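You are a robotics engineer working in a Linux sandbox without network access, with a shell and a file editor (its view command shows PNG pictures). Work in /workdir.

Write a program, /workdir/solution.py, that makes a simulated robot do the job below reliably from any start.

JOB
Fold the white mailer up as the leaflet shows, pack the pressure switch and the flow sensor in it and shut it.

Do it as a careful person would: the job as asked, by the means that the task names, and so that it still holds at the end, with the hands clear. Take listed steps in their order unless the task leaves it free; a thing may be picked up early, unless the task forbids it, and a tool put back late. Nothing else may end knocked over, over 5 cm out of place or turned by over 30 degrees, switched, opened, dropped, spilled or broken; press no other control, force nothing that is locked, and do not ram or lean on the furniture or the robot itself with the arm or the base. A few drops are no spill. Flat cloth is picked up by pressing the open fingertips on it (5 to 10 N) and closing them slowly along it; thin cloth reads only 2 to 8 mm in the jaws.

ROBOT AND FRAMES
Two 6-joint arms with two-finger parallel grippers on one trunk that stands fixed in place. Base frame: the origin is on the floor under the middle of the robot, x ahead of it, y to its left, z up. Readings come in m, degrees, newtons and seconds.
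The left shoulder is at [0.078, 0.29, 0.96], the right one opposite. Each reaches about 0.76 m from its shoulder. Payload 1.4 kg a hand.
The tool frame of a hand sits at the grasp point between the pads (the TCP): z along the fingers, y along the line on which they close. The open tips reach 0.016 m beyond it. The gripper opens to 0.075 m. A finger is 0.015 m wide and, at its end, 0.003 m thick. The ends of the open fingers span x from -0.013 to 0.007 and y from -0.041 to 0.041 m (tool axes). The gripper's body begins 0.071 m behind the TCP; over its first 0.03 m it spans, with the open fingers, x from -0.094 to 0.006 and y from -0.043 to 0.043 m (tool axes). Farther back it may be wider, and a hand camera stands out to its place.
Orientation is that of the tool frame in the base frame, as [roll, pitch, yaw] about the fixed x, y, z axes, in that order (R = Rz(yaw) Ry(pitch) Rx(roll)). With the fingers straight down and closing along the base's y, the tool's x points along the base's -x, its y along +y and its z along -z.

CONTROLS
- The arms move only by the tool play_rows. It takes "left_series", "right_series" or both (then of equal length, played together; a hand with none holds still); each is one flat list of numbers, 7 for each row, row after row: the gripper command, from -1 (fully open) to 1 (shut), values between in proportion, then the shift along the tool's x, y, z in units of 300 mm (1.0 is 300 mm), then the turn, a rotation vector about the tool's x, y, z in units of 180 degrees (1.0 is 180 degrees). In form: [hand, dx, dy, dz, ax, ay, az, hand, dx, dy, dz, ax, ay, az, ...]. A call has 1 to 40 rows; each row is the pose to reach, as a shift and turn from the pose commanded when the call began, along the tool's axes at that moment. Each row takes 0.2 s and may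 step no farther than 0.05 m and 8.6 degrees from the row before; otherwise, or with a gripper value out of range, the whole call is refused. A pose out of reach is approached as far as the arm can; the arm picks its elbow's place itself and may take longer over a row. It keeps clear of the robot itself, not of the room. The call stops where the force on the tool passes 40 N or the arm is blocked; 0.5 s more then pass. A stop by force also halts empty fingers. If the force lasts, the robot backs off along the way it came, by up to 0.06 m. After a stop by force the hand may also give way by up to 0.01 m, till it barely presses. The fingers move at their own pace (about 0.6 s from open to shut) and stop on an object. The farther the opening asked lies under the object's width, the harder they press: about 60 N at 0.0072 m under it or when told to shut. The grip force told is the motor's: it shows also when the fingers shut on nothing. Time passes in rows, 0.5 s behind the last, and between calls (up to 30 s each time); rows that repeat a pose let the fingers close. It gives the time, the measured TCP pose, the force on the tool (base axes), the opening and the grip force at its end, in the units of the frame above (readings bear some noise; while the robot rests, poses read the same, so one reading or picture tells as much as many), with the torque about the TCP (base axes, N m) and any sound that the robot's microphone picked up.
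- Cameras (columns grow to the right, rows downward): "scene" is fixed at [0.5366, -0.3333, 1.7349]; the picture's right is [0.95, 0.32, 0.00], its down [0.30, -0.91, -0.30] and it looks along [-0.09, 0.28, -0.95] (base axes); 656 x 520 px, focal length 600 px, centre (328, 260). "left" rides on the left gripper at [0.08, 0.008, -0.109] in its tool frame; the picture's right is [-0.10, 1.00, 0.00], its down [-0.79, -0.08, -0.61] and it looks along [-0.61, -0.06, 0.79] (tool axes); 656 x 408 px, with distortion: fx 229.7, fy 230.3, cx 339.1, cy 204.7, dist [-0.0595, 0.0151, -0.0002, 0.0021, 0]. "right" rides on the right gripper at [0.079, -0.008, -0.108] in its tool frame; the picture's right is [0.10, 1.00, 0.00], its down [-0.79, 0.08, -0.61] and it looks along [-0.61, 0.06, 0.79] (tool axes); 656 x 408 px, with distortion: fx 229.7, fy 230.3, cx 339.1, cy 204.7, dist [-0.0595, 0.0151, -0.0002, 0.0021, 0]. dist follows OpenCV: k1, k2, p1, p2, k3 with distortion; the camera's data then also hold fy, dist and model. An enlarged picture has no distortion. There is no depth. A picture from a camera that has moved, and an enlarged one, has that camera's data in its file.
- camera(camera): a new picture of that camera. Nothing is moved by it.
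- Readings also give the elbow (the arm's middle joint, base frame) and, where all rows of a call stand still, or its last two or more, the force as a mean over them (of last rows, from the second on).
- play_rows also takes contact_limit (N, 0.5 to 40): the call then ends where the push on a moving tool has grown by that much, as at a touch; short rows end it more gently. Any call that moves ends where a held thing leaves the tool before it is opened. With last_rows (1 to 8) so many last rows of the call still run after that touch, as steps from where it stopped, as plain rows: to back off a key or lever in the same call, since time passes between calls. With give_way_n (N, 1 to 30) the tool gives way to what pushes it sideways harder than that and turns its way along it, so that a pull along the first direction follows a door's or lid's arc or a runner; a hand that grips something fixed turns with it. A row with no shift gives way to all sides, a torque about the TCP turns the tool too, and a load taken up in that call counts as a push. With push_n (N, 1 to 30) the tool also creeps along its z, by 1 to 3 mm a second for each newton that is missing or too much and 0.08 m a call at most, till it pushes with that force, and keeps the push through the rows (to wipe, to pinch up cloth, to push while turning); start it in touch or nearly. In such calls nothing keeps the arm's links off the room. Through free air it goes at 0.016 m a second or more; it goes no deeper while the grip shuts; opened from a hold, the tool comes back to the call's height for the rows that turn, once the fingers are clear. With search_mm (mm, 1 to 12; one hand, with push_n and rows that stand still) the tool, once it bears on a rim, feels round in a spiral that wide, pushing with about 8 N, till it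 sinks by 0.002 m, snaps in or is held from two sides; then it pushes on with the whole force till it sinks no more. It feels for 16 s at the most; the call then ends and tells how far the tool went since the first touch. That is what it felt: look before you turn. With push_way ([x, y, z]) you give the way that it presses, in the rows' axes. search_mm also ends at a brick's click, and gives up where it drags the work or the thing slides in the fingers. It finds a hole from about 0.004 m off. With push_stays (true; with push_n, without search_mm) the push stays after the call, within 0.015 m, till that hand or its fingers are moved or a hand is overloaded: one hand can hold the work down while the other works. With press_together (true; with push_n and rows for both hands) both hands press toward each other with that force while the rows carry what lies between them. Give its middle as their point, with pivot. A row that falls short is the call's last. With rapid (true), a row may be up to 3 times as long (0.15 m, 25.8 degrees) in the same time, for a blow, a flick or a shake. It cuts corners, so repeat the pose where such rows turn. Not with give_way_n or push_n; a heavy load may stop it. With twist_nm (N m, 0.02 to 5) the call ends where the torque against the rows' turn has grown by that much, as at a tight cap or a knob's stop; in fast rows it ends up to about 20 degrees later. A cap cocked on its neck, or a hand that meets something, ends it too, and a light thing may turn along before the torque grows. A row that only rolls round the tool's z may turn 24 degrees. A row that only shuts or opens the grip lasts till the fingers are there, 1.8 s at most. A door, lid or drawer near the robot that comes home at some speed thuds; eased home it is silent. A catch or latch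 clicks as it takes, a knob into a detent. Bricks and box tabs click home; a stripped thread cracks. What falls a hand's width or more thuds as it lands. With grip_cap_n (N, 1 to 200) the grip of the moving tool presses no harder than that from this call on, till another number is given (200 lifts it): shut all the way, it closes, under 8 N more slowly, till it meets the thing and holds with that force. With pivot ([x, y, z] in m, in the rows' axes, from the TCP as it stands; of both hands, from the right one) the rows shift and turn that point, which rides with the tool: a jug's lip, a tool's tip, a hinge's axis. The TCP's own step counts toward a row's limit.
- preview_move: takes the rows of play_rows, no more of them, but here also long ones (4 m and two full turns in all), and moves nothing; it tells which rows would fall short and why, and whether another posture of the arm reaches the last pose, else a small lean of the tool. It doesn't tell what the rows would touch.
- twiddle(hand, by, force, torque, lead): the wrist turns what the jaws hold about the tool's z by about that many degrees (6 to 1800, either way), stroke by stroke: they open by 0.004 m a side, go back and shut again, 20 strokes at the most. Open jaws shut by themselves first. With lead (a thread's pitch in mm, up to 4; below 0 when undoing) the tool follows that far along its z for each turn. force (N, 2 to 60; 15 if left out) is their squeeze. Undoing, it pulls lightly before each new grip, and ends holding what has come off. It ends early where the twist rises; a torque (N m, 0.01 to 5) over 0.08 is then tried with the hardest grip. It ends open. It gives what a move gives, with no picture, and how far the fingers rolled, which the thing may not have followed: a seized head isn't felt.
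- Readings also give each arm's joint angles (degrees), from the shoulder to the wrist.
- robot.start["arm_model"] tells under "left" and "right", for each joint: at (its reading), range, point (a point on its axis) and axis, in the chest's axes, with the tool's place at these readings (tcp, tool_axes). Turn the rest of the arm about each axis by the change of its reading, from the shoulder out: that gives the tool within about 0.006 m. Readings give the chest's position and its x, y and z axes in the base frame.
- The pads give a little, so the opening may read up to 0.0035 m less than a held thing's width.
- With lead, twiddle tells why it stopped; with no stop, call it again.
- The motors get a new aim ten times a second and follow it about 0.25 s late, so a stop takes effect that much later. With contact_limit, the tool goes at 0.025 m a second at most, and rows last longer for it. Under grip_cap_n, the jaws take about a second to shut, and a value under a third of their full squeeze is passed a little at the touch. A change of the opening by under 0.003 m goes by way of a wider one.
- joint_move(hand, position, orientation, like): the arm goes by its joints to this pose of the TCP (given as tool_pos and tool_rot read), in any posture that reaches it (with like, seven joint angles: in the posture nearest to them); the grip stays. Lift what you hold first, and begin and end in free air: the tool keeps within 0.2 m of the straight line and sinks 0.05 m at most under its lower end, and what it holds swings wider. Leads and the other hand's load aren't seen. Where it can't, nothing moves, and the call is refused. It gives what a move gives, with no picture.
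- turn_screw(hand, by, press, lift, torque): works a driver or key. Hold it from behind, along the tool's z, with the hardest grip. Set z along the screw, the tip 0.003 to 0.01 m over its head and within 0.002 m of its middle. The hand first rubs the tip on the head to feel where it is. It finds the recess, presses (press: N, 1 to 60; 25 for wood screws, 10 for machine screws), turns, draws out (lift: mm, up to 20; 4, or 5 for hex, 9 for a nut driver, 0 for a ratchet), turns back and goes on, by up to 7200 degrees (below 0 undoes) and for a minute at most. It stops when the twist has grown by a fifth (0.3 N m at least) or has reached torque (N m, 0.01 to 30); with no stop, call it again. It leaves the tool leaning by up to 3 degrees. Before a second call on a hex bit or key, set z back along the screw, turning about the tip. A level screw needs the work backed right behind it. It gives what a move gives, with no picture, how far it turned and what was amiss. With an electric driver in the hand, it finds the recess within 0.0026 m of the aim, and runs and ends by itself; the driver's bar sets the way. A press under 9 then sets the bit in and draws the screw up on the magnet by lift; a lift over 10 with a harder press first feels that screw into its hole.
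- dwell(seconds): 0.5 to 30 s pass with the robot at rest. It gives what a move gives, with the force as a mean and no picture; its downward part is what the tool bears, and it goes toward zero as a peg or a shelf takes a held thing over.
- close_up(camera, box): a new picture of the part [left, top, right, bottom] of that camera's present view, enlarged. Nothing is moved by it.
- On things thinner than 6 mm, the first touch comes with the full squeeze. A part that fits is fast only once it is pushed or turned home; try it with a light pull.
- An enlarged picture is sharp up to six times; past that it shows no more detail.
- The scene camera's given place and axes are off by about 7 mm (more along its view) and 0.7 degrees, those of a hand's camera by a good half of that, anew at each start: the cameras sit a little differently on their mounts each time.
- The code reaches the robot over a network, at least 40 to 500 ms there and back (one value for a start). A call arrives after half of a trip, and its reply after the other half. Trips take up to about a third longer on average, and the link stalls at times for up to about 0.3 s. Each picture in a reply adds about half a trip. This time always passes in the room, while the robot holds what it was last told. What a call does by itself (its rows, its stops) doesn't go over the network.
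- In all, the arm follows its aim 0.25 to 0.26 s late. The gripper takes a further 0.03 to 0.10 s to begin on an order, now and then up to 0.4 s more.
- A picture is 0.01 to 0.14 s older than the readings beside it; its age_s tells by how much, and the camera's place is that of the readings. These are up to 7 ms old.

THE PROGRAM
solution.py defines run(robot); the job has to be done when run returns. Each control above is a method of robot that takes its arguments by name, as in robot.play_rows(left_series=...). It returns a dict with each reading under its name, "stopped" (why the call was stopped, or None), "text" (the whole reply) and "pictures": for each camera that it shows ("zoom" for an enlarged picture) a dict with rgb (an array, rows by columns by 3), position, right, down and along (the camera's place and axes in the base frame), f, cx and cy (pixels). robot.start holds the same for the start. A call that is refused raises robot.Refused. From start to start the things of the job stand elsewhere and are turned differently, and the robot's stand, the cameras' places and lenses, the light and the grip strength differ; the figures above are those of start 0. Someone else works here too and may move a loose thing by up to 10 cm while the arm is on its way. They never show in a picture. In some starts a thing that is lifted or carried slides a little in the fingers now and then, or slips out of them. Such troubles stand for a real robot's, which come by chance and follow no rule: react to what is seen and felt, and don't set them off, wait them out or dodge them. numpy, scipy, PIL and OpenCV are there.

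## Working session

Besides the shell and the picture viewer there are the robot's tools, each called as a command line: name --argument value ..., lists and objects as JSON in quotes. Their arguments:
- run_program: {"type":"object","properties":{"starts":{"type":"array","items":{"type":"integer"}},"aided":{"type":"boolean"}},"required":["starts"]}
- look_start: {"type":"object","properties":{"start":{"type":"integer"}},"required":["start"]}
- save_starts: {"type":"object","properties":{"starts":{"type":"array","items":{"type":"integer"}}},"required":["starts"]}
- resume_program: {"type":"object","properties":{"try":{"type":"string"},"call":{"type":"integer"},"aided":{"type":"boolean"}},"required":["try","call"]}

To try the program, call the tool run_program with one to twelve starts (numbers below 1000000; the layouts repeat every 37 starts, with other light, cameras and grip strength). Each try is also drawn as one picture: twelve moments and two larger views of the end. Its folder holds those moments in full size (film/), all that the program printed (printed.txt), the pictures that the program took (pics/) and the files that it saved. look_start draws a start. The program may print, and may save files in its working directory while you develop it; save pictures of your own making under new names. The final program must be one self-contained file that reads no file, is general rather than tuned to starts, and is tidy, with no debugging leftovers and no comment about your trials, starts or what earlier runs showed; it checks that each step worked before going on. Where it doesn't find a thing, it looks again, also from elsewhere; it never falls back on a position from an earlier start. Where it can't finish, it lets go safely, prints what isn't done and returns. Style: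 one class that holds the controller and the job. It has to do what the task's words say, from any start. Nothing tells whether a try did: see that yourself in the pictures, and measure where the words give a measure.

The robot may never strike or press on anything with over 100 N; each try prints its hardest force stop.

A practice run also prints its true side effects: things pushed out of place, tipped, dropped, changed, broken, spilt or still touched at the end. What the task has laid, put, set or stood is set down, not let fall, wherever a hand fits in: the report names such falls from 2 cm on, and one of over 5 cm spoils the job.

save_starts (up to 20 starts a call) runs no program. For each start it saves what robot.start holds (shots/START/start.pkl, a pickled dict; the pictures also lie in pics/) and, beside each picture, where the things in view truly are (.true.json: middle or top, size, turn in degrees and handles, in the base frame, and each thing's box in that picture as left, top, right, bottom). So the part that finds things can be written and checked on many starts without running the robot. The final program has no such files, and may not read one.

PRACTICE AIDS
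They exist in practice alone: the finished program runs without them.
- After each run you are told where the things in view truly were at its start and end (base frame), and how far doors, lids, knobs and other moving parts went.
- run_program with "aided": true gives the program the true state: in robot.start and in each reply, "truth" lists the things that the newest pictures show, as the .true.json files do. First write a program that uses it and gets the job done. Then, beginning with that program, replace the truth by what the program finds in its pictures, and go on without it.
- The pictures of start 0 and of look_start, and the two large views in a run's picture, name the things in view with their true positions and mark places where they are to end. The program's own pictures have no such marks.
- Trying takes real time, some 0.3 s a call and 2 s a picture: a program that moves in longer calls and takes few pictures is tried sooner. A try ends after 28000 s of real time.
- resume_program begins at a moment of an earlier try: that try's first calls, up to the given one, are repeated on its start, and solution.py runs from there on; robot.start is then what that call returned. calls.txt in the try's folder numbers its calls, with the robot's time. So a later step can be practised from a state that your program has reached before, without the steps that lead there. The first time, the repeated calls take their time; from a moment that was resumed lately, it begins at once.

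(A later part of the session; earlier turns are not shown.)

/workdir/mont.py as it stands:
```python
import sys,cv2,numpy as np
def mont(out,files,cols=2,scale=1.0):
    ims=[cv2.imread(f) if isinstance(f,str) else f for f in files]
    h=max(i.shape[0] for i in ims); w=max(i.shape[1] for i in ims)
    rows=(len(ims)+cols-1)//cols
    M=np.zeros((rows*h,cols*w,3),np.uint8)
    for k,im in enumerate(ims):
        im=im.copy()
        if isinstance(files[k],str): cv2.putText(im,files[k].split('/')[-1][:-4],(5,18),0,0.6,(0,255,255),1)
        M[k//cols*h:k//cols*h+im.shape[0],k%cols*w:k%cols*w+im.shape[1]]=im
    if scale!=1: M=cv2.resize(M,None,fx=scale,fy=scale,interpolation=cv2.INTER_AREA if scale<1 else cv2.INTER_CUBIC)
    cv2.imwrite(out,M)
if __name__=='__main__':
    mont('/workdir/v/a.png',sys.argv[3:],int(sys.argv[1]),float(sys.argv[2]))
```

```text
truly, at the end (base frame, m): white mailer middle [0.473, -0.056, 0.741], turned -96.0 degrees; white mailer right front ear middle [0.436, -0.132, 0.767], turned to 89.4 degrees (shut 90.0, open 0.0); white mailer right wall top middle [0.465, -0.135, 0.797], turned to 82.9 degrees (shut 90.0, open 0.0); mailer leaflet middle [0.603, 0.355, 0.873], turned -49.0 degrees; white mailer right outer wall middle [0.464, -0.139, 0.769], turned to 89.5 degrees (shut 90.0, open 0.0); white mailer right inner wall middle [0.465, -0.132, 0.771], turned to 96.3 degrees (shut 90.0, open 0.0); white mailer right lid wing middle [0.468, -0.123, 0.775], turned to 103.3 degrees (shut 90.0, open 0.0); white mailer front wall middle [0.423, -0.05, 0.769], turned to 90.6 degrees (shut 90.0, open 0.0); white mailer tuck flap middle [0.426, -0.05, 0.768], turned to 86.5 degrees (shut 90.0, open 0.0); white mailer lid middle [0.475,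 -0.056, 0.794], turned to 92.9 degrees (shut 90.0, open 0.0)
truly, parts that move: white mailer left back ear turns from 90 (shut) to 0 (open) degrees: 0 at the start, -0.8 to 89.7 on the way, 89.4 at the end; white mailer left lid wing turns from 90 (shut) to 0 (open) degrees: 0 at the start, -0.2 to 172 on the way, 103.3 at the end; white mailer back wall turns from 90 (shut) to 0 (open) degrees: -0 at the start, -0.1 to 91.8 on the way, 89.7 at the end; white mailer lid turns from 90 (shut) to 0 (open) degrees: -0 at the start, -9 to 92.9 on the way, 92.9 at the end; white mailer left outer wall turns from 90 (shut) to 0 (open) degrees: -0 at the start, -0 to 90 on the way, 89.6 at the end; white mailer left wall top turns from 90 (shut) to 0 (open) degrees: -0 at the start, -0 to 98.1 on the way, 80.9 at the end; white mailer left inner wall turns from 90 (shut) to 0 (open) degrees: -0 at the start, -0 to 109.7 on the way, 98.3 at the end; white mailer tuck flap turns from 90 (shut) to 0 (open) degrees: -0 at the start, -0 to 114 on the way, 86.5 at the end
The mailer is folded, packed and shut.

start 157: the program ran to its end; ended at 884 s after 373 calls; force stops 0; side effects: none; picture: runs/139_start157/film.png
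truly, at the start (base frame, m): white mailer middle [0.337, 0.155, 0.741], turned -79.0 degrees; pressure switch middle [0.514, -0.062, 0.754], turned -113.0 degrees; white mailer inside top [0.341, 0.156, 0.743], turned -79.0 degrees; flow sensor middle [0.593, -0.104, 0.754], turned -123.0 degrees; white mailer left outer wall middle [0.316, 0.264, 0.741], turned to -0.0 degrees (shut 90.0, open 0.0); white mailer left wall top middle [0.31, 0.295, 0.741], turned to -0.0 degrees (shut 90.0, open 0.0); white mailer left back ear middle [0.394, 0.27, 0.741], turned to 0.0 degrees (shut 90.0, open 0.0); white mailer left front ear middle [0.241, 0.241, 0.741], turned to -0.0 degrees (shut 90.0, open 0.0); white mailer back wall middle [0.415, 0.17, 0.741], turned to -0.0 degrees (shut 90.0, open 0.0); white mailer left inner wall middle [0.305, 0.324, 0.741], turned to -0.0 degrees (shut 90.0, open 0.0); white mailer front wall middle [0.259, 0.141, 0.741], turned to 0.0 degrees (shut 90.0, open 0.0); white mailer left lid wing middle [0.474, 0.275, 0.741], turned to 0.0 degrees (shut 90.0, open 0.0); white mailer lid middle [0.49, 0.185, 0.741], turned to -0.0 degrees (shut 90.0, open 0.0); white mailer right outer wall middle [0.357, 0.046, 0.741], turned to -0.0 degrees (shut 90.0, open 0.0); white mailer right back ear middle [0.432, 0.069, 0.741], turned to 0.0 degrees (shut 90.0, open 0.0); white mailer right front ear middle [0.28, 0.04, 0.741], turned to -0.0 degrees (shut 90.0, open 0.0)
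truly, at the end (base frame, m): white mailer middle [0.479, 0.142, 0.741], turned -77.0 degrees; white mailer left wall top middle [0.46, 0.22, 0.797], turned to 80.5 degrees (shut 90.0, open 0.0); white mailer left front ear middle [0.432, 0.214, 0.767], turned to 89.5 degrees (shut 90.0, open 0.0); white mailer left outer wall middle [0.46, 0.224, 0.769], turned to 89.6 degrees (shut 90.0, open 0.0); white mailer left inner wall middle [0.461, 0.217, 0.771], turned to 98.7 degrees (shut 90.0, open 0.0); white mailer left lid wing middle [0.467, 0.21, 0.775], turned to 100.0 degrees (shut 90.0, open 0.0); white mailer front wall middle [0.429, 0.131, 0.769], turned to 90.6 degrees (shut 90.0, open 0.0); white mailer tuck flap middle [0.432, 0.132, 0.768], turned to 84.8 degrees (shut 90.0, open 0.0); white mailer lid middle [0.482, 0.143, 0.794], turned to 94.4 degrees (shut 90.0, open 0.0); mailer leaflet middle [0.614, 0.457, 0.873], turned -62.0 degrees; white mailer back wall middle [0.53, 0.154, 0.769], turned to 88.2 degrees (shut 90.0, open 0.0); white mailer right lid wing middle [0.497, 0.077, 0.775], turned to 103.3 degrees (shut 90.0, open 0.0); white mailer right front ear middle [0.468, 0.058, 0.767], turned to 89.4 degrees (shut 90.0, open 0.0); white mailer right wall top middle [0.497, 0.064, 0.797], turned to 81.0 degrees (shut 90.0, open 0.0); white mailer right inner wall middle [0.496, 0.068, 0.771], turned to 98.2 degrees (shut 90.0, open 0.0); white mailer right outer wall middle [0.497, 0.061, 0.769], turned to 89.5 degrees (shut 90.0, open 0.0)
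truly, parts that move: white mailer left outer wall turns from 90 (shut) to 0 (open) degrees: -0 at the start, -0 to 89.9 on the way, 89.6 at the end; white mailer left wall top turns from 90 (shut) to 0 (open) degrees: -0 at the start, -0 to 98.1 on the way, 80.5 at the end; white mailer left back ear turns from 90 (shut) to 0 (open) degrees: 0 at the start, 0 to 92.1 on the way, 89.4 at the end; white mailer left front ear turns from 90 (shut) to 0 (open) degrees: -0 at the start, -0.8 to 90.4 on the way, 89.5 at the end; white mailer back wall turns from 90 (shut) to 0 (open) degrees: -0 at the start, -0.1 to 92.8 on the way, 88.2 at the end; white mailer left inner wall turns from 90 (shut) to 0 (open) degrees: -0 at the start, -0 to 109.1 on the way, 98.7 at the end; white mailer front wall turns from 90 (shut) to 0 (open) degrees: 0 at the start, 0 to 92.8 on the way, 90.6 at the end; white mailer left lid wing turns from 90 (shut) to 0 (open) degrees: 0 at the start, 0 to 172 on the way, 100 at the end
The mailer is folded, packed and shut.

start 159: the program ran to its end; ended at 1010 s after 372 calls; force stops 0; side effects: none; picture: runs/139_start159/film.png
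truly, at the start (base frame, m): white mailer middle [0.289, 0.131, 0.741], turned -76.0 degrees; pressure switch middle [0.545, -0.115, 0.754], turned -112.0 degrees; white mailer inside top [0.293, 0.132, 0.743], turned -76.0 degrees; flow sensor middle [0.625, -0.155, 0.754], turned -122.0 degrees; white mailer back wall middle [0.366, 0.151, 0.741], turned to -0.0 degrees (shut 90.0, open 0.0); white mailer front wall middle [0.213, 0.112, 0.741], turned to 0.0 degrees (shut 90.0, open 0.0); white mailer right outer wall middle [0.317, 0.024, 0.741], turned to -0.0 degrees (shut 90.0, open 0.0); white mailer right back ear middle [0.39, 0.051, 0.741], turned to 0.0 degrees (shut 90.0, open 0.0); white mailer left outer wall middle [0.262, 0.239, 0.741], turned to -0.0 degrees (shut 90.0, open 0.0); white mailer left back ear middle [0.339, 0.25, 0.741], turned to 0.0 degrees (shut 90.0, open 0.0); white mailer right front ear middle [0.239, 0.013, 0.741], turned to -0.0 degrees (shut 90.0, open 0.0); white mailer right wall top middle [0.324, -0.006, 0.741], turned to -0.0 degrees (shut 90.0, open 0.0); white mailer lid middle [0.441, 0.17, 0.741], turned to -0.0 degrees (shut 90.0, open 0.0); white mailer left front ear middle [0.189, 0.211, 0.741], turned to -0.0 degrees (shut 90.0, open 0.0); white mailer left wall top middle [0.254, 0.269, 0.741], turned to -0.0 degrees (shut 90.0, open 0.0); white mailer right lid wing middle [0.464, 0.081, 0.741], turned to 0.0 degrees (shut 90.0, open 0.0)
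truly, at the end (base frame, m): white mailer middle [0.442, 0.017, 0.741], turned -94.0 degrees; mailer leaflet middle [0.59, 0.37, 0.873], turned -58.0 degrees; white mailer left front ear middle [0.418, 0.099, 0.768], turned to 89.4 degrees (shut 90.0, open 0.0); white mailer left wall top middle [0.448, 0.097, 0.797], turned to 81.9 degrees (shut 90.0, open 0.0); white mailer left outer wall middle [0.448, 0.1, 0.769], turned to 89.5 degrees (shut 90.0, open 0.0); white mailer left inner wall middle [0.447, 0.093, 0.771], turned to 97.3 degrees (shut 90.0, open 0.0); white mailer left lid wing middle [0.448, 0.084, 0.775], turned to 103.3 degrees (shut 90.0, open 0.0); white mailer right wall top middle [0.436, -0.063, 0.797], turned to 79.7 degrees (shut 90.0, open 0.0); white mailer right front ear middle [0.406, -0.061, 0.768], turned to 89.4 degrees (shut 90.0, open 0.0); white mailer right outer wall middle [0.435, -0.066, 0.769], turned to 89.6 degrees (shut 90.0, open 0.0); white mailer right inner wall middle [0.436, -0.059, 0.771], turned to 99.4 degrees (shut 90.0, open 0.0); white mailer front wall middle [0.39, 0.021, 0.769], turned to 89.6 degrees (shut 90.0, open 0.0); white mailer right lid wing middle [0.438, -0.05, 0.775], turned to 103.3 degrees (shut 90.0, open 0.0); white mailer tuck flap middle [0.393, 0.021, 0.768], turned to 87.6 degrees (shut 90.0, open 0.0); white mailer lid middle [0.442, 0.017, 0.794], turned to 91.9 degrees (shut 90.0, open 0.0)
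truly, parts that move: white mailer back wall turns from 90 (shut) to 0 (open) degrees: -0 at the start, -0.1 to 91.4 on the way, 90.8 at the end; white mailer front wall turns from 90 (shut) to 0 (open) degrees: 0 at the start, 0 to 92.8 on the way, 89.6 at the end; white mailer right outer wall turns from 90 (shut) to 0 (open) degrees: -0 at the start, -0.1 to 90.4 on the way, 89.6 at the end; white mailer right back ear turns from 90 (shut) to 0 (open) degrees: 0 at the start, -0.9 to 90 on the way, 89.5 at the end; white mailer left outer wall turns from 90 (shut) to 0 (open) degrees: -0 at the start, -0 to 89.9 on the way, 89.5 at the end; white mailer left back ear turns from 90 (shut) to 0 (open) degrees: 0 at the start, -0.4 to 90.3 on the way, 89.4 at the end; white mailer right front ear turns from 90 (shut) to 0 (open) degrees: -0 at the start, -0.8 to 90 on the way, 89.4 at the end; white mailer right wall top turns from 90 (shut) to 0 (open) degrees: -0 at the start, -0.3 to 99.2 on the way, 79.7 at the end
The mailer is folded, packed and shut.

start 163: the program ran to its end; ended at 903 s after 357 calls; force stops 0; side effects: none; picture: runs/139_start163/film.png
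truly, at the start (base frame, m): white mailer middle [0.352, 0.068, 0.741], turned -59.0 degrees; pressure switch middle [0.627, -0.244, 0.754], turned -33.0 degrees; white mailer inside top [0.355, 0.07, 0.743], turned -59.0 degrees; flow sensor middle [0.682, -0.173, 0.754], turned -43.0 degrees; white mailer front wall middle [0.285, 0.027, 0.741], turned to 0.0 degrees (shut 90.0, open 0.0); white mailer left outer wall middle [0.294, 0.163, 0.741], turned to -0.0 degrees (shut 90.0, open 0.0); white mailer back wall middle [0.419, 0.109, 0.741], turned to -0.0 degrees (shut 90.0, open 0.0); white mailer left front ear middle [0.232, 0.115, 0.741], turned to -0.0 degrees (shut 90.0, open 0.0); white mailer left wall top middle [0.278, 0.189, 0.741], turned to -0.0 degrees (shut 90.0, open 0.0); white mailer left back ear middle [0.365, 0.196, 0.741], turned to 0.0 degrees (shut 90.0, open 0.0); white mailer right outer wall middle [0.41, -0.027, 0.741], turned to -0.0 degrees (shut 90.0, open 0.0); white mailer right front ear middle [0.339, -0.06, 0.741], turned to -0.0 degrees (shut 90.0, open 0.0); white mailer left inner wall middle [0.262, 0.215, 0.741], turned to -0.0 degrees (shut 90.0, open 0.0); white mailer right back ear middle [0.471, 0.021, 0.741], turned to 0.0 degrees (shut 90.0, open 0.0); white mailer right wall top middle [0.426, -0.053, 0.741], turned to -0.0 degrees (shut 90.0, open 0.0); white mailer lid middle [0.485, 0.15, 0.741], turned to -0.0 degrees (shut 90.0, open 0.0)
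truly, at the end (base frame, m): white mailer middle [0.521, -0.049, 0.741], turned -92.0 degrees; white mailer right front ear middle [0.488, -0.127, 0.768], turned to 89.4 degrees (shut 90.0, open 0.0); white mailer right wall top middle [0.518, -0.129, 0.797], turned to 80.8 degrees (shut 90.0, open 0.0); white mailer right outer wall middle [0.518, -0.132, 0.769], turned to 89.6 degrees (shut 90.0, open 0.0); white mailer right inner wall middle [0.518, -0.125, 0.771], turned to 98.3 degrees (shut 90.0, open 0.0); white mailer right lid wing middle [0.52, -0.116, 0.775], turned to 103.3 degrees (shut 90.0, open 0.0); mailer leaflet middle [0.656, 0.296, 0.873], turned -46.0 degrees
truly, parts that move: white mailer front wall turns from 90 (shut) to 0 (open) degrees: 0 at the start, 0 to 92.8 on the way, 89.1 at the end; white mailer left outer wall turns from 90 (shut) to 0 (open) degrees: -0 at the start, -0 to 90.3 on the way, 89.6 at the end; white mailer back wall turns from 90 (shut) to 0 (open) degrees: -0 at the start, -0.1 to 91.4 on the way, 90.8 at the end; white mailer left front ear turns from 90 (shut) to 0 (open) degrees: -0 at the start, -0.9 to 89.9 on the way, 89.4 at the end; white mailer left wall top turns from 90 (shut) to 0 (open) degrees: -0 at the start, -0 to 99.1 on the way, 81 at the end; white mailer left back ear turns from 90 (shut) to 0 (open) degrees: 0 at the start, 0 to 89.9 on the way, 89.5 at the end; white mailer right outer wall turns from 90 (shut) to 0 (open) degrees: -0 at the start, -0.1 to 90.4 on the way, 89.6 at the end; white mailer right front ear turns from 90 (shut) to 0 (open) degrees: -0 at the start, -0.9 to 90 on the way, 89.4 at the end
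Trying to pack the second item: the flow sensor has been moved.
The mailer is folded, packed and shut.

start 165: the program ran to its end; ended at 915 s after 400 calls; force stops 0; side effects: none; picture: runs/139_start165/film.png
truly, at the start (base frame, m): white mailer middle [0.251, 0.081, 0.741], turned -64.0 degrees; pressure switch middle [0.505, -0.068, 0.754], turned 139.0 degrees; white mailer inside top [0.254, 0.082, 0.743], turned -64.0 degrees; flow sensor middle [0.441, -0.131, 0.754], turned 129.0 degrees; white mailer right inner wall middle [0.326, -0.074, 0.741], turned to -0.0 degrees (shut 90.0, open 0.0); white mailer right wall top middle [0.313, -0.047, 0.741], turned to -0.0 degrees (shut 90.0, open 0.0); white mailer right outer wall middle [0.299, -0.019, 0.741], turned to -0.0 degrees (shut 90.0, open 0.0); white mailer right front ear middle [0.226, -0.045, 0.741], turned to -0.0 degrees (shut 90.0, open 0.0); white mailer left back ear middle [0.276, 0.207, 0.741], turned to 0.0 degrees (shut 90.0, open 0.0); white mailer back wall middle [0.322, 0.115, 0.741], turned to -0.0 degrees (shut 90.0, open 0.0); white mailer right back ear middle [0.365, 0.023, 0.741], turned to 0.0 degrees (shut 90.0, open 0.0); white mailer left outer wall middle [0.202, 0.181, 0.741], turned to -0.0 degrees (shut 90.0, open 0.0); white mailer left lid wing middle [0.352, 0.232, 0.741], turned to 0.0 degrees (shut 90.0, open 0.0); calibration tray middle [0.474, -0.101, 0.746], turned 135.0 degrees; white mailer lid middle [0.391, 0.149, 0.741], turned to -0.0 degrees (shut 90.0, open 0.0); white mailer left wall top middle [0.189, 0.208, 0.741], turned to -0.0 degrees (shut 90.0, open 0.0)
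truly, at the end (base frame, m): white mailer middle [0.472, 0.134, 0.741], turned -76.0 degrees; white mailer left wall top middle [0.453, 0.212, 0.797], turned to 80.9 degrees (shut 90.0, open 0.0); white mailer left front ear middle [0.424, 0.205, 0.768], turned to 89.4 degrees (shut 90.0, open 0.0); white mailer left outer wall middle [0.452, 0.215, 0.769], turned to 89.6 degrees (shut 90.0, open 0.0); white mailer left inner wall middle [0.454, 0.209, 0.771], turned to 98.3 degrees (shut 90.0, open 0.0); white mailer left lid wing middle [0.457, 0.201, 0.775], turned to 100.4 degrees (shut 90.0, open 0.0); mailer leaflet middle [0.578, 0.368, 0.873], turned -55.0 degrees; white mailer front wall middle [0.421, 0.122, 0.769], turned to 89.1 degrees (shut 90.0, open 0.0); white mailer tuck flap middle [0.424, 0.123, 0.768], turned to 87.4 degrees (shut 90.0, open 0.0); white mailer lid middle [0.473, 0.134, 0.794], turned to 92.1 degrees (shut 90.0, open 0.0); white mailer back wall middle [0.521, 0.146, 0.769], turned to 90.6 degrees (shut 90.0, open 0.0); calibration tray middle [0.474, -0.101, 0.746], turned 135.0 degrees; white mailer right lid wing middle [0.489, 0.069, 0.775], turned to 103.3 degrees (shut 90.0, open 0.0); white mailer right wall top middle [0.49, 0.056, 0.797], turned to 81.0 degrees (shut 90.0, open 0.0); white mailer right front ear middle [0.462, 0.049, 0.768], turned to 89.4 degrees (shut 90.0, open 0.0); white mailer right inner wall middle [0.49, 0.06, 0.771], turned to 98.1 degrees (shut 90.0, open 0.0)
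truly, parts that move: white mailer right inner wall turns from 90 (shut) to 0 (open) degrees: -0 at the start, -0 to 106.7 on the way, 98.1 at the end; white mailer right wall top turns from 90 (shut) to 0 (open) degrees: -0 at the start, -0.3 to 99.2 on the way, 81 at the end; white mailer right outer wall turns from 90 (shut) to 0 (open) degrees: -0 at the start, -0.1 to 90.4 on the way, 89.6 at the end; white mailer right front ear turns from 90 (shut) to 0 (open) degrees: -0 at the start, -0.8 to 90 on the way, 89.4 at the end; white mailer left back ear turns from 90 (shut) to 0 (open) degrees: 0 at the start, 0 to 92.7 on the way, 89.4 at the end; white mailer back wall turns from 90 (shut) to 0 (open) degrees: -0 at the start, -0.1 to 94.4 on the way, 90.6 at the end; white mailer right back ear turns from 90 (shut) to 0 (open) degrees: 0 at the start, -1 to 90 on the way, 89.5 at the end; white mailer left outer wall turns from 90 (shut) to 0 (open) degrees: -0 at the start, -0 to 90 on the way, 89.6 at the end
The mailer is folded, packed and shut.

start 168: the program ran to its end; ended at 991 s after 420 calls; force stops 0; side effects: none; picture: runs/139_start168/film.png
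truly, at the start (base frame, m): white mailer middle [0.482, 0.092, 0.741], turned -17.0 degrees; pressure switch middle [0.738, -0.186, 0.754], turned 65.0 degrees; white mailer inside top [0.483, 0.096, 0.743], turned -17.0 degrees; flow sensor middle [0.66, -0.141, 0.754], turned 55.0 degrees; white mailer left wall top middle [0.346, 0.133, 0.741], turned to -0.0 degrees (shut 90.0, open 0.0); white mailer left outer wall middle [0.375, 0.124, 0.741], turned to -0.0 degrees (shut 90.0, open 0.0); white mailer left inner wall middle [0.317, 0.142, 0.741], turned to -0.0 degrees (shut 90.0, open 0.0); white mailer left back ear middle [0.406, 0.196, 0.741], turned to 0.0 degrees (shut 90.0, open 0.0); white mailer left front ear middle [0.361, 0.048, 0.741], turned to -0.0 degrees (shut 90.0, open 0.0); white mailer left lid wing middle [0.439, 0.269, 0.741], turned to 0.0 degrees (shut 90.0, open 0.0); white mailer back wall middle [0.505, 0.168, 0.741], turned to -0.0 degrees (shut 90.0, open 0.0); white mailer front wall middle [0.459, 0.017, 0.741], turned to 0.0 degrees (shut 90.0, open 0.0); white mailer lid middle [0.527, 0.242, 0.741], turned to -0.0 degrees (shut 90.0, open 0.0); white mailer tuck flap middle [0.549, 0.312, 0.741], turned to -0.0 degrees (shut 90.0, open 0.0); white mailer right back ear middle [0.602, 0.136, 0.741], turned to 0.0 degrees (shut 90.0, open 0.0); white mailer right outer wall middle [0.588, 0.06, 0.741], turned to -0.0 degrees (shut 90.0, open 0.0)
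truly, at the end (base frame, m): white mailer middle [0.53, 0.025, 0.741], turned -83.0 degrees; white mailer inside top [0.534, 0.026, 0.743], turned -83.0 degrees; white mailer left wall top middle [0.521, 0.105, 0.797], turned to 81.0 degrees (shut 90.0, open 0.0); white mailer left outer wall middle [0.521, 0.108, 0.769], turned to 89.6 degrees (shut 90.0, open 0.0); white mailer left inner wall middle [0.522, 0.101, 0.771], turned to 98.1 degrees (shut 90.0, open 0.0); white mailer left lid wing middle [0.525, 0.093, 0.775], turned to 103.3 degrees (shut 90.0, open 0.0)
truly, parts that move: white mailer left wall top turns from 90 (shut) to 0 (open) degrees: -0 at the start, -0 to 96.6 on the way, 81 at the end; white mailer left outer wall turns from 90 (shut) to 0 (open) degrees: -0 at the start, -0 to 90.3 on the way, 89.6 at the end; white mailer left inner wall turns from 90 (shut) to 0 (open) degrees: -0 at the start, -0 to 109.3 on the way, 98.1 at the end; white mailer left back ear turns from 90 (shut) to 0 (open) degrees: 0 at the start, -1 to 93.5 on the way, 89.5 at the end; white mailer left front ear turns from 90 (shut) to 0 (open) degrees: -0 at the start, -0.8 to 91.8 on the way, 89.4 at the end; white mailer left lid wing turns from 90 (shut) to 0 (open) degrees: 0 at the start, -0.3 to 172 on the way, 103.3 at the end; white mailer back wall turns from 90 (shut) to 0 (open) degrees: -0 at the start, -0 to 91.4 on the way, 89.7 at the end; white mailer front wall turns from 90 (shut) to 0 (open) degrees: 0 at the start, 0 to 92.8 on the way, 90.4 at the end
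Trying to fold the wings in and shut the lid: the lid does not stay shut.
The mailer is folded, packed and shut.

start 173: the program ran to its end; ended at 1132 s after 457 calls; force stops 0; side effects: none; picture: runs/139_start173/film.png
truly, at the start (base frame, m): white mailer middle [0.362, 0.096, 0.741], turned 48.0 degrees; pressure switch middle [0.573, -0.092, 0.754], turned 77.0 degrees; white mailer inside top [0.359, 0.098, 0.743], turned 48.0 degrees; flow sensor middle [0.487, -0.065, 0.754], turned 67.0 degrees; white mailer back wall middle [0.303, 0.149, 0.741], turned to -0.0 degrees (shut 90.0, open 0.0); white mailer left back ear middle [0.235, 0.072, 0.741], turned to 0.0 degrees (shut 90.0, open 0.0); white mailer left outer wall middle [0.287, 0.014, 0.741], turned to -0.0 degrees (shut 90.0, open 0.0); white mailer lid middle [0.246, 0.201, 0.741], turned to -0.0 degrees (shut 90.0, open 0.0); white mailer left lid wing middle [0.184, 0.134, 0.741], turned to 0.0 degrees (shut 90.0, open 0.0); white mailer right back ear middle [0.373, 0.223, 0.741], turned to 0.0 degrees (shut 90.0, open 0.0); white mailer left wall top middle [0.266, -0.009, 0.741], turned to -0.0 degrees (shut 90.0, open 0.0); white mailer front wall middle [0.42, 0.042, 0.741], turned to 0.0 degrees (shut 90.0, open 0.0); white mailer right outer wall middle [0.437, 0.177, 0.741], turned to -0.0 degrees (shut 90.0, open 0.0); white mailer left front ear middle [0.35, -0.032, 0.741], turned to -0.0 degrees (shut 90.0, open 0.0); white mailer right lid wing middle [0.308, 0.269, 0.741], turned to 0.0 degrees (shut 90.0, open 0.0); white mailer left inner wall middle [0.246, -0.031, 0.741], turned to -0.0 degrees (shut 90.0, open 0.0)
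truly, at the end (base frame, m): white mailer middle [0.447, 0.125, 0.741], turned -80.0 degrees; white mailer left wall top middle [0.433, 0.204, 0.797], turned to 80.9 degrees (shut 90.0, open 0.0); white mailer left front ear middle [0.405, 0.199, 0.767], turned to 89.5 degrees (shut 90.0, open 0.0); mailer leaflet middle [0.534, 0.417, 0.873], turned -43.0 degrees; white mailer left outer wall middle [0.432, 0.207, 0.769], turned to 89.6 degrees (shut 90.0, open 0.0); white mailer left inner wall middle [0.434, 0.2, 0.771], turned to 98.2 degrees (shut 90.0, open 0.0); white mailer left lid wing middle [0.438, 0.193, 0.775], turned to 100.2 degrees (shut 90.0, open 0.0); white mailer front wall middle [0.397, 0.116, 0.769], turned to 90.8 degrees (shut 90.0, open 0.0); white mailer tuck flap middle [0.4, 0.116, 0.768], turned to 86.2 degrees (shut 90.0, open 0.0); white mailer lid middle [0.449, 0.125, 0.794], turned to 93.1 degrees (shut 90.0, open 0.0); white mailer back wall middle [0.498, 0.134, 0.769], turned to 89.5 degrees (shut 90.0, open 0.0); white mailer right lid wing middle [0.462, 0.059, 0.775], turned to 103.3 degrees (shut 90.0, open 0.0); white mailer right wall top middle [0.462, 0.046, 0.797], turned to 81.3 degrees (shut 90.0, open 0.0); white mailer right front ear middle [0.433, 0.041, 0.767], turned to 89.5 degrees (shut 90.0, open 0.0); white mailer right inner wall middle [0.461, 0.05, 0.771], turned to 97.9 degrees (shut 90.0, open 0.0); white mailer right outer wall middle [0.462, 0.043, 0.769], turned to 89.6 degrees (shut 90.0, open 0.0)
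truly, parts that move: white mailer back wall turns from 90 (shut) to 0 (open) degrees: -0 at the start, -0 to 91.4 on the way, 89.5 at the end; white mailer left back ear turns from 90 (shut) to 0 (open) degrees: 0 at the start, -0.7 to 90.6 on the way, 89.5 at the end; white mailer left outer wall turns from 90 (shut) to 0 (open) degrees: -0 at the start, -0.1 to 90.3 on the way, 89.6 at the end; white mailer lid turns from 90 (shut) to 0 (open) degrees: -0 at the start, -8.3 to 93.1 on the way, 93.1 at the end; white mailer left lid wing turns from 90 (shut) to 0 (open) degrees: 0 at the start, -0.1 to 172 on the way, 100.2 at the end; white mailer right back ear turns from 90 (shut) to 0 (open) degrees: 0 at the start, -1.1 to 89.9 on the way, 89.4 at the end; white mailer left wall top turns from 90 (shut) to 0 (open) degrees: -0 at the start, -0 to 98.6 on the way, 80.9 at the end; white mailer front wall turns from 90 (shut) to 0 (open) degrees: 0 at the start, 0 to 92.8 on the way, 90.8 at the end
Trying to fold the front wall up: the back wall did not come up.
The mailer is folded, packed and shut.

start 175: the program ran to its end; ended at 1137 s after 458 calls; force stops 2, the hardest at 40 N; side effects: none; picture: runs/139_start175/film.png
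truly, at the start (base frame, m): white mailer middle [0.35, 0.16, 0.741], turned -7.0 degrees; pressure switch middle [0.57, -0.089, 0.754], turned 43.0 degrees; white mailer inside top [0.351, 0.164, 0.743], turned -7.0 degrees; flow sensor middle [0.514, -0.019, 0.754], turned 33.0 degrees; white mailer back wall middle [0.36, 0.238, 0.741], turned to -0.0 degrees (shut 90.0, open 0.0); white mailer right back ear middle [0.461, 0.224, 0.741], turned to 0.0 degrees (shut 90.0, open 0.0); white mailer lid middle [0.369, 0.315, 0.741], turned to -0.0 degrees (shut 90.0, open 0.0); white mailer right outer wall middle [0.46, 0.146, 0.741], turned to -0.0 degrees (shut 90.0, open 0.0); white mailer left back ear middle [0.258, 0.249, 0.741], turned to 0.0 degrees (shut 90.0, open 0.0); white mailer right lid wing middle [0.461, 0.304, 0.741], turned to 0.0 degrees (shut 90.0, open 0.0); white mailer left outer wall middle [0.24, 0.173, 0.741], turned to -0.0 degrees (shut 90.0, open 0.0); white mailer front wall middle [0.341, 0.081, 0.741], turned to 0.0 degrees (shut 90.0, open 0.0); white mailer right wall top middle [0.491, 0.142, 0.741], turned to -0.0 degrees (shut 90.0, open 0.0); white mailer left lid wing middle [0.278, 0.327, 0.741], turned to 0.0 degrees (shut 90.0, open 0.0); white mailer right front ear middle [0.442, 0.07, 0.741], turned to -0.0 degrees (shut 90.0, open 0.0); white mailer left wall top middle [0.209, 0.177, 0.741], turned to -0.0 degrees (shut 90.0, open 0.0)
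truly, at the end (base frame, m): white mailer middle [0.506, 0.179, 0.741], turned -71.0 degrees; white mailer left wall top middle [0.48, 0.255, 0.797], turned to 81.2 degrees (shut 90.0, open 0.0); white mailer left outer wall middle [0.479, 0.258, 0.769], turned to 89.6 degrees (shut 90.0, open 0.0); white mailer left inner wall middle [0.481, 0.251, 0.771], turned to 98.0 degrees (shut 90.0, open 0.0); white mailer left lid wing middle [0.486, 0.244, 0.775], turned to 100.6 degrees (shut 90.0, open 0.0); white mailer front wall middle [0.458, 0.162, 0.769], turned to 90.4 degrees (shut 90.0, open 0.0); white mailer tuck flap middle [0.461, 0.163, 0.768], turned to 86.5 degrees (shut 90.0, open 0.0); mailer leaflet middle [0.54, 0.549, 0.873], turned -37.0 degrees; white mailer lid middle [0.508, 0.179, 0.794], turned to 92.9 degrees (shut 90.0, open 0.0); white mailer back wall middle [0.555, 0.196, 0.769], turned to 89.8 degrees (shut 90.0, open 0.0); white mailer right lid wing middle [0.531, 0.116, 0.775], turned to 103.3 degrees (shut 90.0, open 0.0); white mailer right front ear middle [0.505, 0.094, 0.767], turned to 89.4 degrees (shut 90.0, open 0.0); white mailer right wall top middle [0.533, 0.103, 0.797], turned to 82.1 degrees (shut 90.0, open 0.0); white mailer right inner wall middle [0.531, 0.107, 0.771], turned to 97.1 degrees (shut 90.0, open 0.0); white mailer right outer wall middle [0.534, 0.1, 0.769], turned to 89.5 degrees (shut 90.0, open 0.0)
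truly, parts that move: white mailer back wall turns from 90 (shut) to 0 (open) degrees: -0 at the start, -0.1 to 94.5 on the way, 89.8 at the end; white mailer right back ear turns from 90 (shut) to 0 (open) degrees: 0 at the start, -1 to 89.8 on the way, 89.4 at the end; white mailer lid turns from 90 (shut) to 0 (open) degrees: -0 at the start, -7.9 to 92.9 on the way, 92.9 at the end; white mailer right outer wall turns from 90 (shut) to 0 (open) degrees: -0 at the start, -0.1 to 90.4 on the way, 89.5 at the end; white mailer left back ear turns from 90 (shut) to 0 (open) degrees: 0 at the start, 0 to 90.1 on the way, 89.5 at the end; white mailer right lid wing turns from 90 (shut) to 0 (open) degrees: 0 at the start, 0 to 172 on the way, 103.3 at the end; white mailer left outer wall turns from 90 (shut) to 0 (open) degrees: -0 at the start, -0 to 90.2 on the way, 89.6 at the end; white mailer front wall turns from 90 (shut) to 0 (open) degrees: 0 at the start, 0 to 134.9 on the way, 90.4 at the end
Trying to fold the front wall up: stopped in row 4 (left hand): the force on the tool passed its limit at 40 N (the readings are from after the stop); the commanded pose is now the measured one.
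Trying to fold the front wall up: stopped in row 11 (left hand): the force on the tool passed its limit at 40 N (the readings are from after the stop); the commanded pose is now the measured one.
The mailer is folded, packed and shut.

start 176: the program ran to its end; ended at 926 s after 381 calls; force stops 0; side effects: none; picture: runs/139_start176/film.png
truly, at the start (base frame, m): white mailer middle [0.266, 0.04, 0.741], turned -63.0 degrees; pressure switch middle [0.55, -0.091, 0.754], turned -85.0 degrees; white mailer inside top [0.269, 0.042, 0.743], turned -63.0 degrees; flow sensor middle [0.64, -0.091, 0.754], turned -95.0 degrees; white mailer left outer wall middle [0.215, 0.139, 0.741], turned to -0.0 degrees (shut 90.0, open 0.0); white mailer back wall middle [0.336, 0.076, 0.741], turned to -0.0 degrees (shut 90.0, open 0.0); white mailer left back ear middle [0.288, 0.167, 0.741], turned to 0.0 degrees (shut 90.0, open 0.0); white mailer left wall top middle [0.201, 0.167, 0.741], turned to -0.0 degrees (shut 90.0, open 0.0); white mailer front wall middle [0.196, 0.005, 0.741], turned to 0.0 degrees (shut 90.0, open 0.0); white mailer left front ear middle [0.15, 0.096, 0.741], turned to -0.0 degrees (shut 90.0, open 0.0); white mailer left inner wall middle [0.188, 0.193, 0.741], turned to -0.0 degrees (shut 90.0, open 0.0); white mailer left lid wing middle [0.364, 0.194, 0.741], turned to 0.0 degrees (shut 90.0, open 0.0); white mailer lid middle [0.405, 0.112, 0.741], turned to -0.0 degrees (shut 90.0, open 0.0); white mailer right back ear middle [0.381, -0.015, 0.741], turned to 0.0 degrees (shut 90.0, open 0.0); white mailer right outer wall middle [0.316, -0.058, 0.741], turned to -0.0 degrees (shut 90.0, open 0.0);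 white mailer right front ear middle [0.243, -0.086, 0.741], turned to -0.0 degrees (shut 90.0, open 0.0)
truly, at the end (base frame, m): white mailer middle [0.432, -0.002, 0.741], turned -96.0 degrees; mailer leaflet middle [0.534, 0.407, 0.873], turned -53.0 degrees; white mailer right wall top middle [0.424, -0.082, 0.797], turned to 81.5 degrees (shut 90.0, open 0.0); white mailer left front ear middle [0.413, 0.081, 0.767], turned to 89.4 degrees (shut 90.0, open 0.0); white mailer right front ear middle [0.395, -0.078, 0.767], turned to 89.4 degrees (shut 90.0, open 0.0); white mailer left wall top middle [0.441, 0.078, 0.797], turned to 82.4 degrees (shut 90.0, open 0.0); white mailer right outer wall middle [0.423, -0.085, 0.769], turned to 89.5 degrees (shut 90.0, open 0.0); white mailer right inner wall middle [0.424, -0.078, 0.771], turned to 97.7 degrees (shut 90.0, open 0.0); white mailer left outer wall middle [0.442, 0.081, 0.769], turned to 89.5 degrees (shut 90.0, open 0.0); white mailer left inner wall middle [0.441, 0.074, 0.771], turned to 96.8 degrees (shut 90.0, open 0.0); white mailer right lid wing middle [0.429, -0.069, 0.775], turned to 103.3 degrees (shut 90.0, open 0.0); white mailer right back ear middle [0.454, -0.085, 0.769], turned to 89.4 degrees (shut 90.0, open 0.0); white mailer left lid wing middle [0.444, 0.065, 0.775], turned to 103.3 degrees (shut 90.0, open 0.0); white mailer left back ear middle [0.471, 0.074, 0.769], turned to 89.4 degrees (shut 90.0, open 0.0); white mailer front wall middle [0.382, 0.004, 0.769], turned to 90.5 degrees (shut 90.0, open 0.0); white mailer tuck flap middle [0.386, 0.003, 0.768], turned to 84.1 degrees (shut 90.0, open 0.0)
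truly, parts that move: white mailer left outer wall turns from 90 (shut) to 0 (open) degrees: -0 at the start, -0 to 90.2 on the way, 89.5 at the end; white mailer back wall turns from 90 (shut) to 0 (open) degrees: -0 at the start, -0 to 98.4 on the way, 87.6 at the end; white mailer left back ear turns from 90 (shut) to 0 (open) degrees: 0 at the start, 0 to 91.9 on the way, 89.4 at the end; white mailer left wall top turns from 90 (shut) to 0 (open) degrees: -0 at the start, -0 to 98.4 on the way, 82.4 at the end; white mailer front wall turns from 90 (shut) to 0 (open) degrees: 0 at the start, 0 to 92.8 on the way, 90.5 at the end; white mailer left front ear turns from 90 (shut) to 0 (open) degrees: -0 at the start, -1 to 90.8 on the way, 89.4 at the end; white mailer left inner wall turns from 90 (shut) to 0 (open) degrees: -0 at the start, -0 to 107 on the way, 96.8 at the end; white mailer left lid wing turns from 90 (shut) to 0 (open) degrees: 0 at the start, 0 to 172 on the way, 103.3 at the end
The mailer is folded, packed and shut.

start 180: the program ran to its end; ended at 983 s after 406 calls; force stops 0; side effects: none; picture: runs/139_start180/film.png
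truly, at the start (base frame, m): white mailer middle [0.25, 0.142, 0.741], turned -81.0 degrees; pressure switch middle [0.645, -0.036, 0.754], turned 49.0 degrees; white mailer inside top [0.253, 0.143, 0.743], turned -81.0 degrees; flow sensor middle [0.581, 0.028, 0.754], turned 39.0 degrees; white mailer back wall middle [0.328, 0.155, 0.741], turned to -0.0 degrees (shut 90.0, open 0.0); white mailer left back ear middle [0.31, 0.256, 0.741], turned to 0.0 degrees (shut 90.0, open 0.0); white mailer left outer wall middle [0.232, 0.252, 0.741], turned to -0.0 degrees (shut 90.0, open 0.0); white mailer left wall top middle [0.227, 0.282, 0.741], turned to -0.0 degrees (shut 90.0, open 0.0); white mailer front wall middle [0.172, 0.13, 0.741], turned to 0.0 degrees (shut 90.0, open 0.0); white mailer left front ear middle [0.156, 0.231, 0.741], turned to -0.0 degrees (shut 90.0, open 0.0); white mailer lid middle [0.404, 0.168, 0.741], turned to -0.0 degrees (shut 90.0, open 0.0); white mailer left lid wing middle [0.39, 0.258, 0.741], turned to 0.0 degrees (shut 90.0, open 0.0); white mailer left inner wall middle [0.222, 0.312, 0.741], turned to -0.0 degrees (shut 90.0, open 0.0); white mailer right back ear middle [0.343, 0.054, 0.741], turned to 0.0 degrees (shut 90.0, open 0.0); white mailer right outer wall middle [0.267, 0.033, 0.741], turned to -0.0 degrees (shut 90.0, open 0.0); white mailer right front ear middle [0.19, 0.029, 0.741], turned to -0.0 degrees (shut 90.0, open 0.0)
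truly, at the end (base frame, m): white mailer middle [0.431, 0.021, 0.741], turned -92.0 degrees; mailer leaflet middle [0.549, 0.408, 0.873], turned -55.0 degrees; white mailer left front ear middle [0.405, 0.102, 0.768], turned to 89.4 degrees (shut 90.0, open 0.0); white mailer left wall top middle [0.434, 0.101, 0.797], turned to 80.7 degrees (shut 90.0, open 0.0); white mailer left outer wall middle [0.434, 0.105, 0.769], turned to 89.6 degrees (shut 90.0, open 0.0); white mailer left inner wall middle [0.434, 0.098, 0.771], turned to 98.5 degrees (shut 90.0, open 0.0); white mailer left lid wing middle [0.436, 0.089, 0.775], turned to 103.3 degrees (shut 90.0, open 0.0); white mailer right wall top middle [0.429, -0.059, 0.797], turned to 80.8 degrees (shut 90.0, open 0.0); white mailer right front ear middle [0.4, -0.058, 0.768], turned to 89.4 degrees (shut 90.0, open 0.0); white mailer right outer wall middle [0.429, -0.062, 0.769], turned to 89.6 degrees (shut 90.0, open 0.0); white mailer right inner wall middle [0.429, -0.055, 0.771], turned to 98.4 degrees (shut 90.0, open 0.0); white mailer right lid wing middle [0.431, -0.046, 0.775], turned to 103.2 degrees (shut 90.0, open 0.0); white mailer front wall middle [0.38, 0.023, 0.769], turned to 90.1 degrees (shut 90.0, open 0.0); white mailer tuck flap middle [0.383, 0.023, 0.768], turned to 86.6 degrees (shut 90.0, open 0.0); white mailer lid middle [0.433, 0.021, 0.794], turned to 92.8 degrees (shut 90.0, open 0.0)
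truly, parts that move: white mailer back wall turns from 90 (shut) to 0 (open) degrees: -0 at the start, -0.1 to 131.3 on the way, 89.9 at the end; white mailer left back ear turns from 90 (shut) to 0 (open) degrees: 0 at the start, -0.2 to 92.4 on the way, 89.4 at the end; white mailer left outer wall turns from 90 (shut) to 0 (open) degrees: -0 at the start, -0 to 90.1 on the way, 89.6 at the end; white mailer left wall top turns from 90 (shut) to 0 (open) degrees: -0 at the start, -0 to 98.8 on the way, 80.7 at the end; white mailer front wall turns from 90 (shut) to 0 (open) degrees: 0 at the start, 0 to 92.8 on the way, 90.1 at the end; white mailer left front ear turns from 90 (shut) to 0 (open) degrees: -0 at the start, -1.1 to 90.5 on the way, 89.4 at the end; white mailer lid turns from 90 (shut) to 0 (open) degrees: -0 at the start, -10.8 to 92.8 on the way, 92.8 at the end; white mailer left lid wing turns from 90 (shut) to 0 (open) degrees: 0 at the start, -0.2 to 172 on the way, 103.3 at the end
Trying to pack the first item: the flow sensor has been moved.
The mailer is folded, packed and shut.
```

```bash
cd /workdir; cp solution.py /tmp/solution139.py; rm -rf /tmp/src139; cp -r src /tmp/src139; cmp solution.py runs/139_start180/solution.py && echo same; python3 mont.py 4 0.5 $(for d in runs/139_*; do f=$(ls $d/pics/*zoom.png | tail -1); cp $f /tmp/${d##*_}.png; echo /tmp/${d##*_}.png; done); cp v/a.png v/b.png; ls runs/139_start152/pics | grep png | sed 's/.png//' | tr '\n' ' ' | cut -c500-2400; echo; grep -v "s play_rows$\|s camera$\|s close_up$\|s dwell$" runs/139_start152/calls.txt | head
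```

```text
same
91_right 192_zoom 196_right 197_zoom 203_right 204_zoom 213_left 214_zoom 216_left 217_zoom 220_left 221_zoom 225_left 226_zoom 230_left 231_zoom 238_left 239_zoom 241_left 242_zoom 249_right 250_zoom 255_right 256_zoom 260_right 261_zoom 277_left 282_right 284_zoom 287_left 288_zoom 294_right 295_zoom 304_left 305_zoom 307_left 308_zoom 314_right 315_zoom 321_right 322_zoom 329_right 330_zoom 355_left 359_right 361_zoom 365_left 366_zoom 371_right 372_zoom 375_right 376_zoom 385_left 386_zoom 388_left 389_zoom 395_right 396_zoom 401_right 402_zoom 410_left 414_right 416_zoom 419_right 420_zoom 426_left 427_zoom 429_left 430_zoom 436_right 437_zoom 442_right 443_zoom 451_left 455_right 457_zoom 460_right 461_zoom 466_left 467_zoom 469_left 470_zoom 477_right 478_zoom 483_right 484_zoom 491_left 495_right 497_zoom 500_left 501_zoom 507_right 508_zoom 511_right 512_zoom 519_left 523_right 525_zoom 529_right 530_zoom 536_left 537_zoom 539_left 540_zoom 547_right 548_zoom 553_right 554_zoom 560_right 561_zoom 

2 2.4 s joint_move
5 6.1 s joint_move
227 537.8 s joint_move
228 538.7 s joint_move
285 709.1 s joint_move
```

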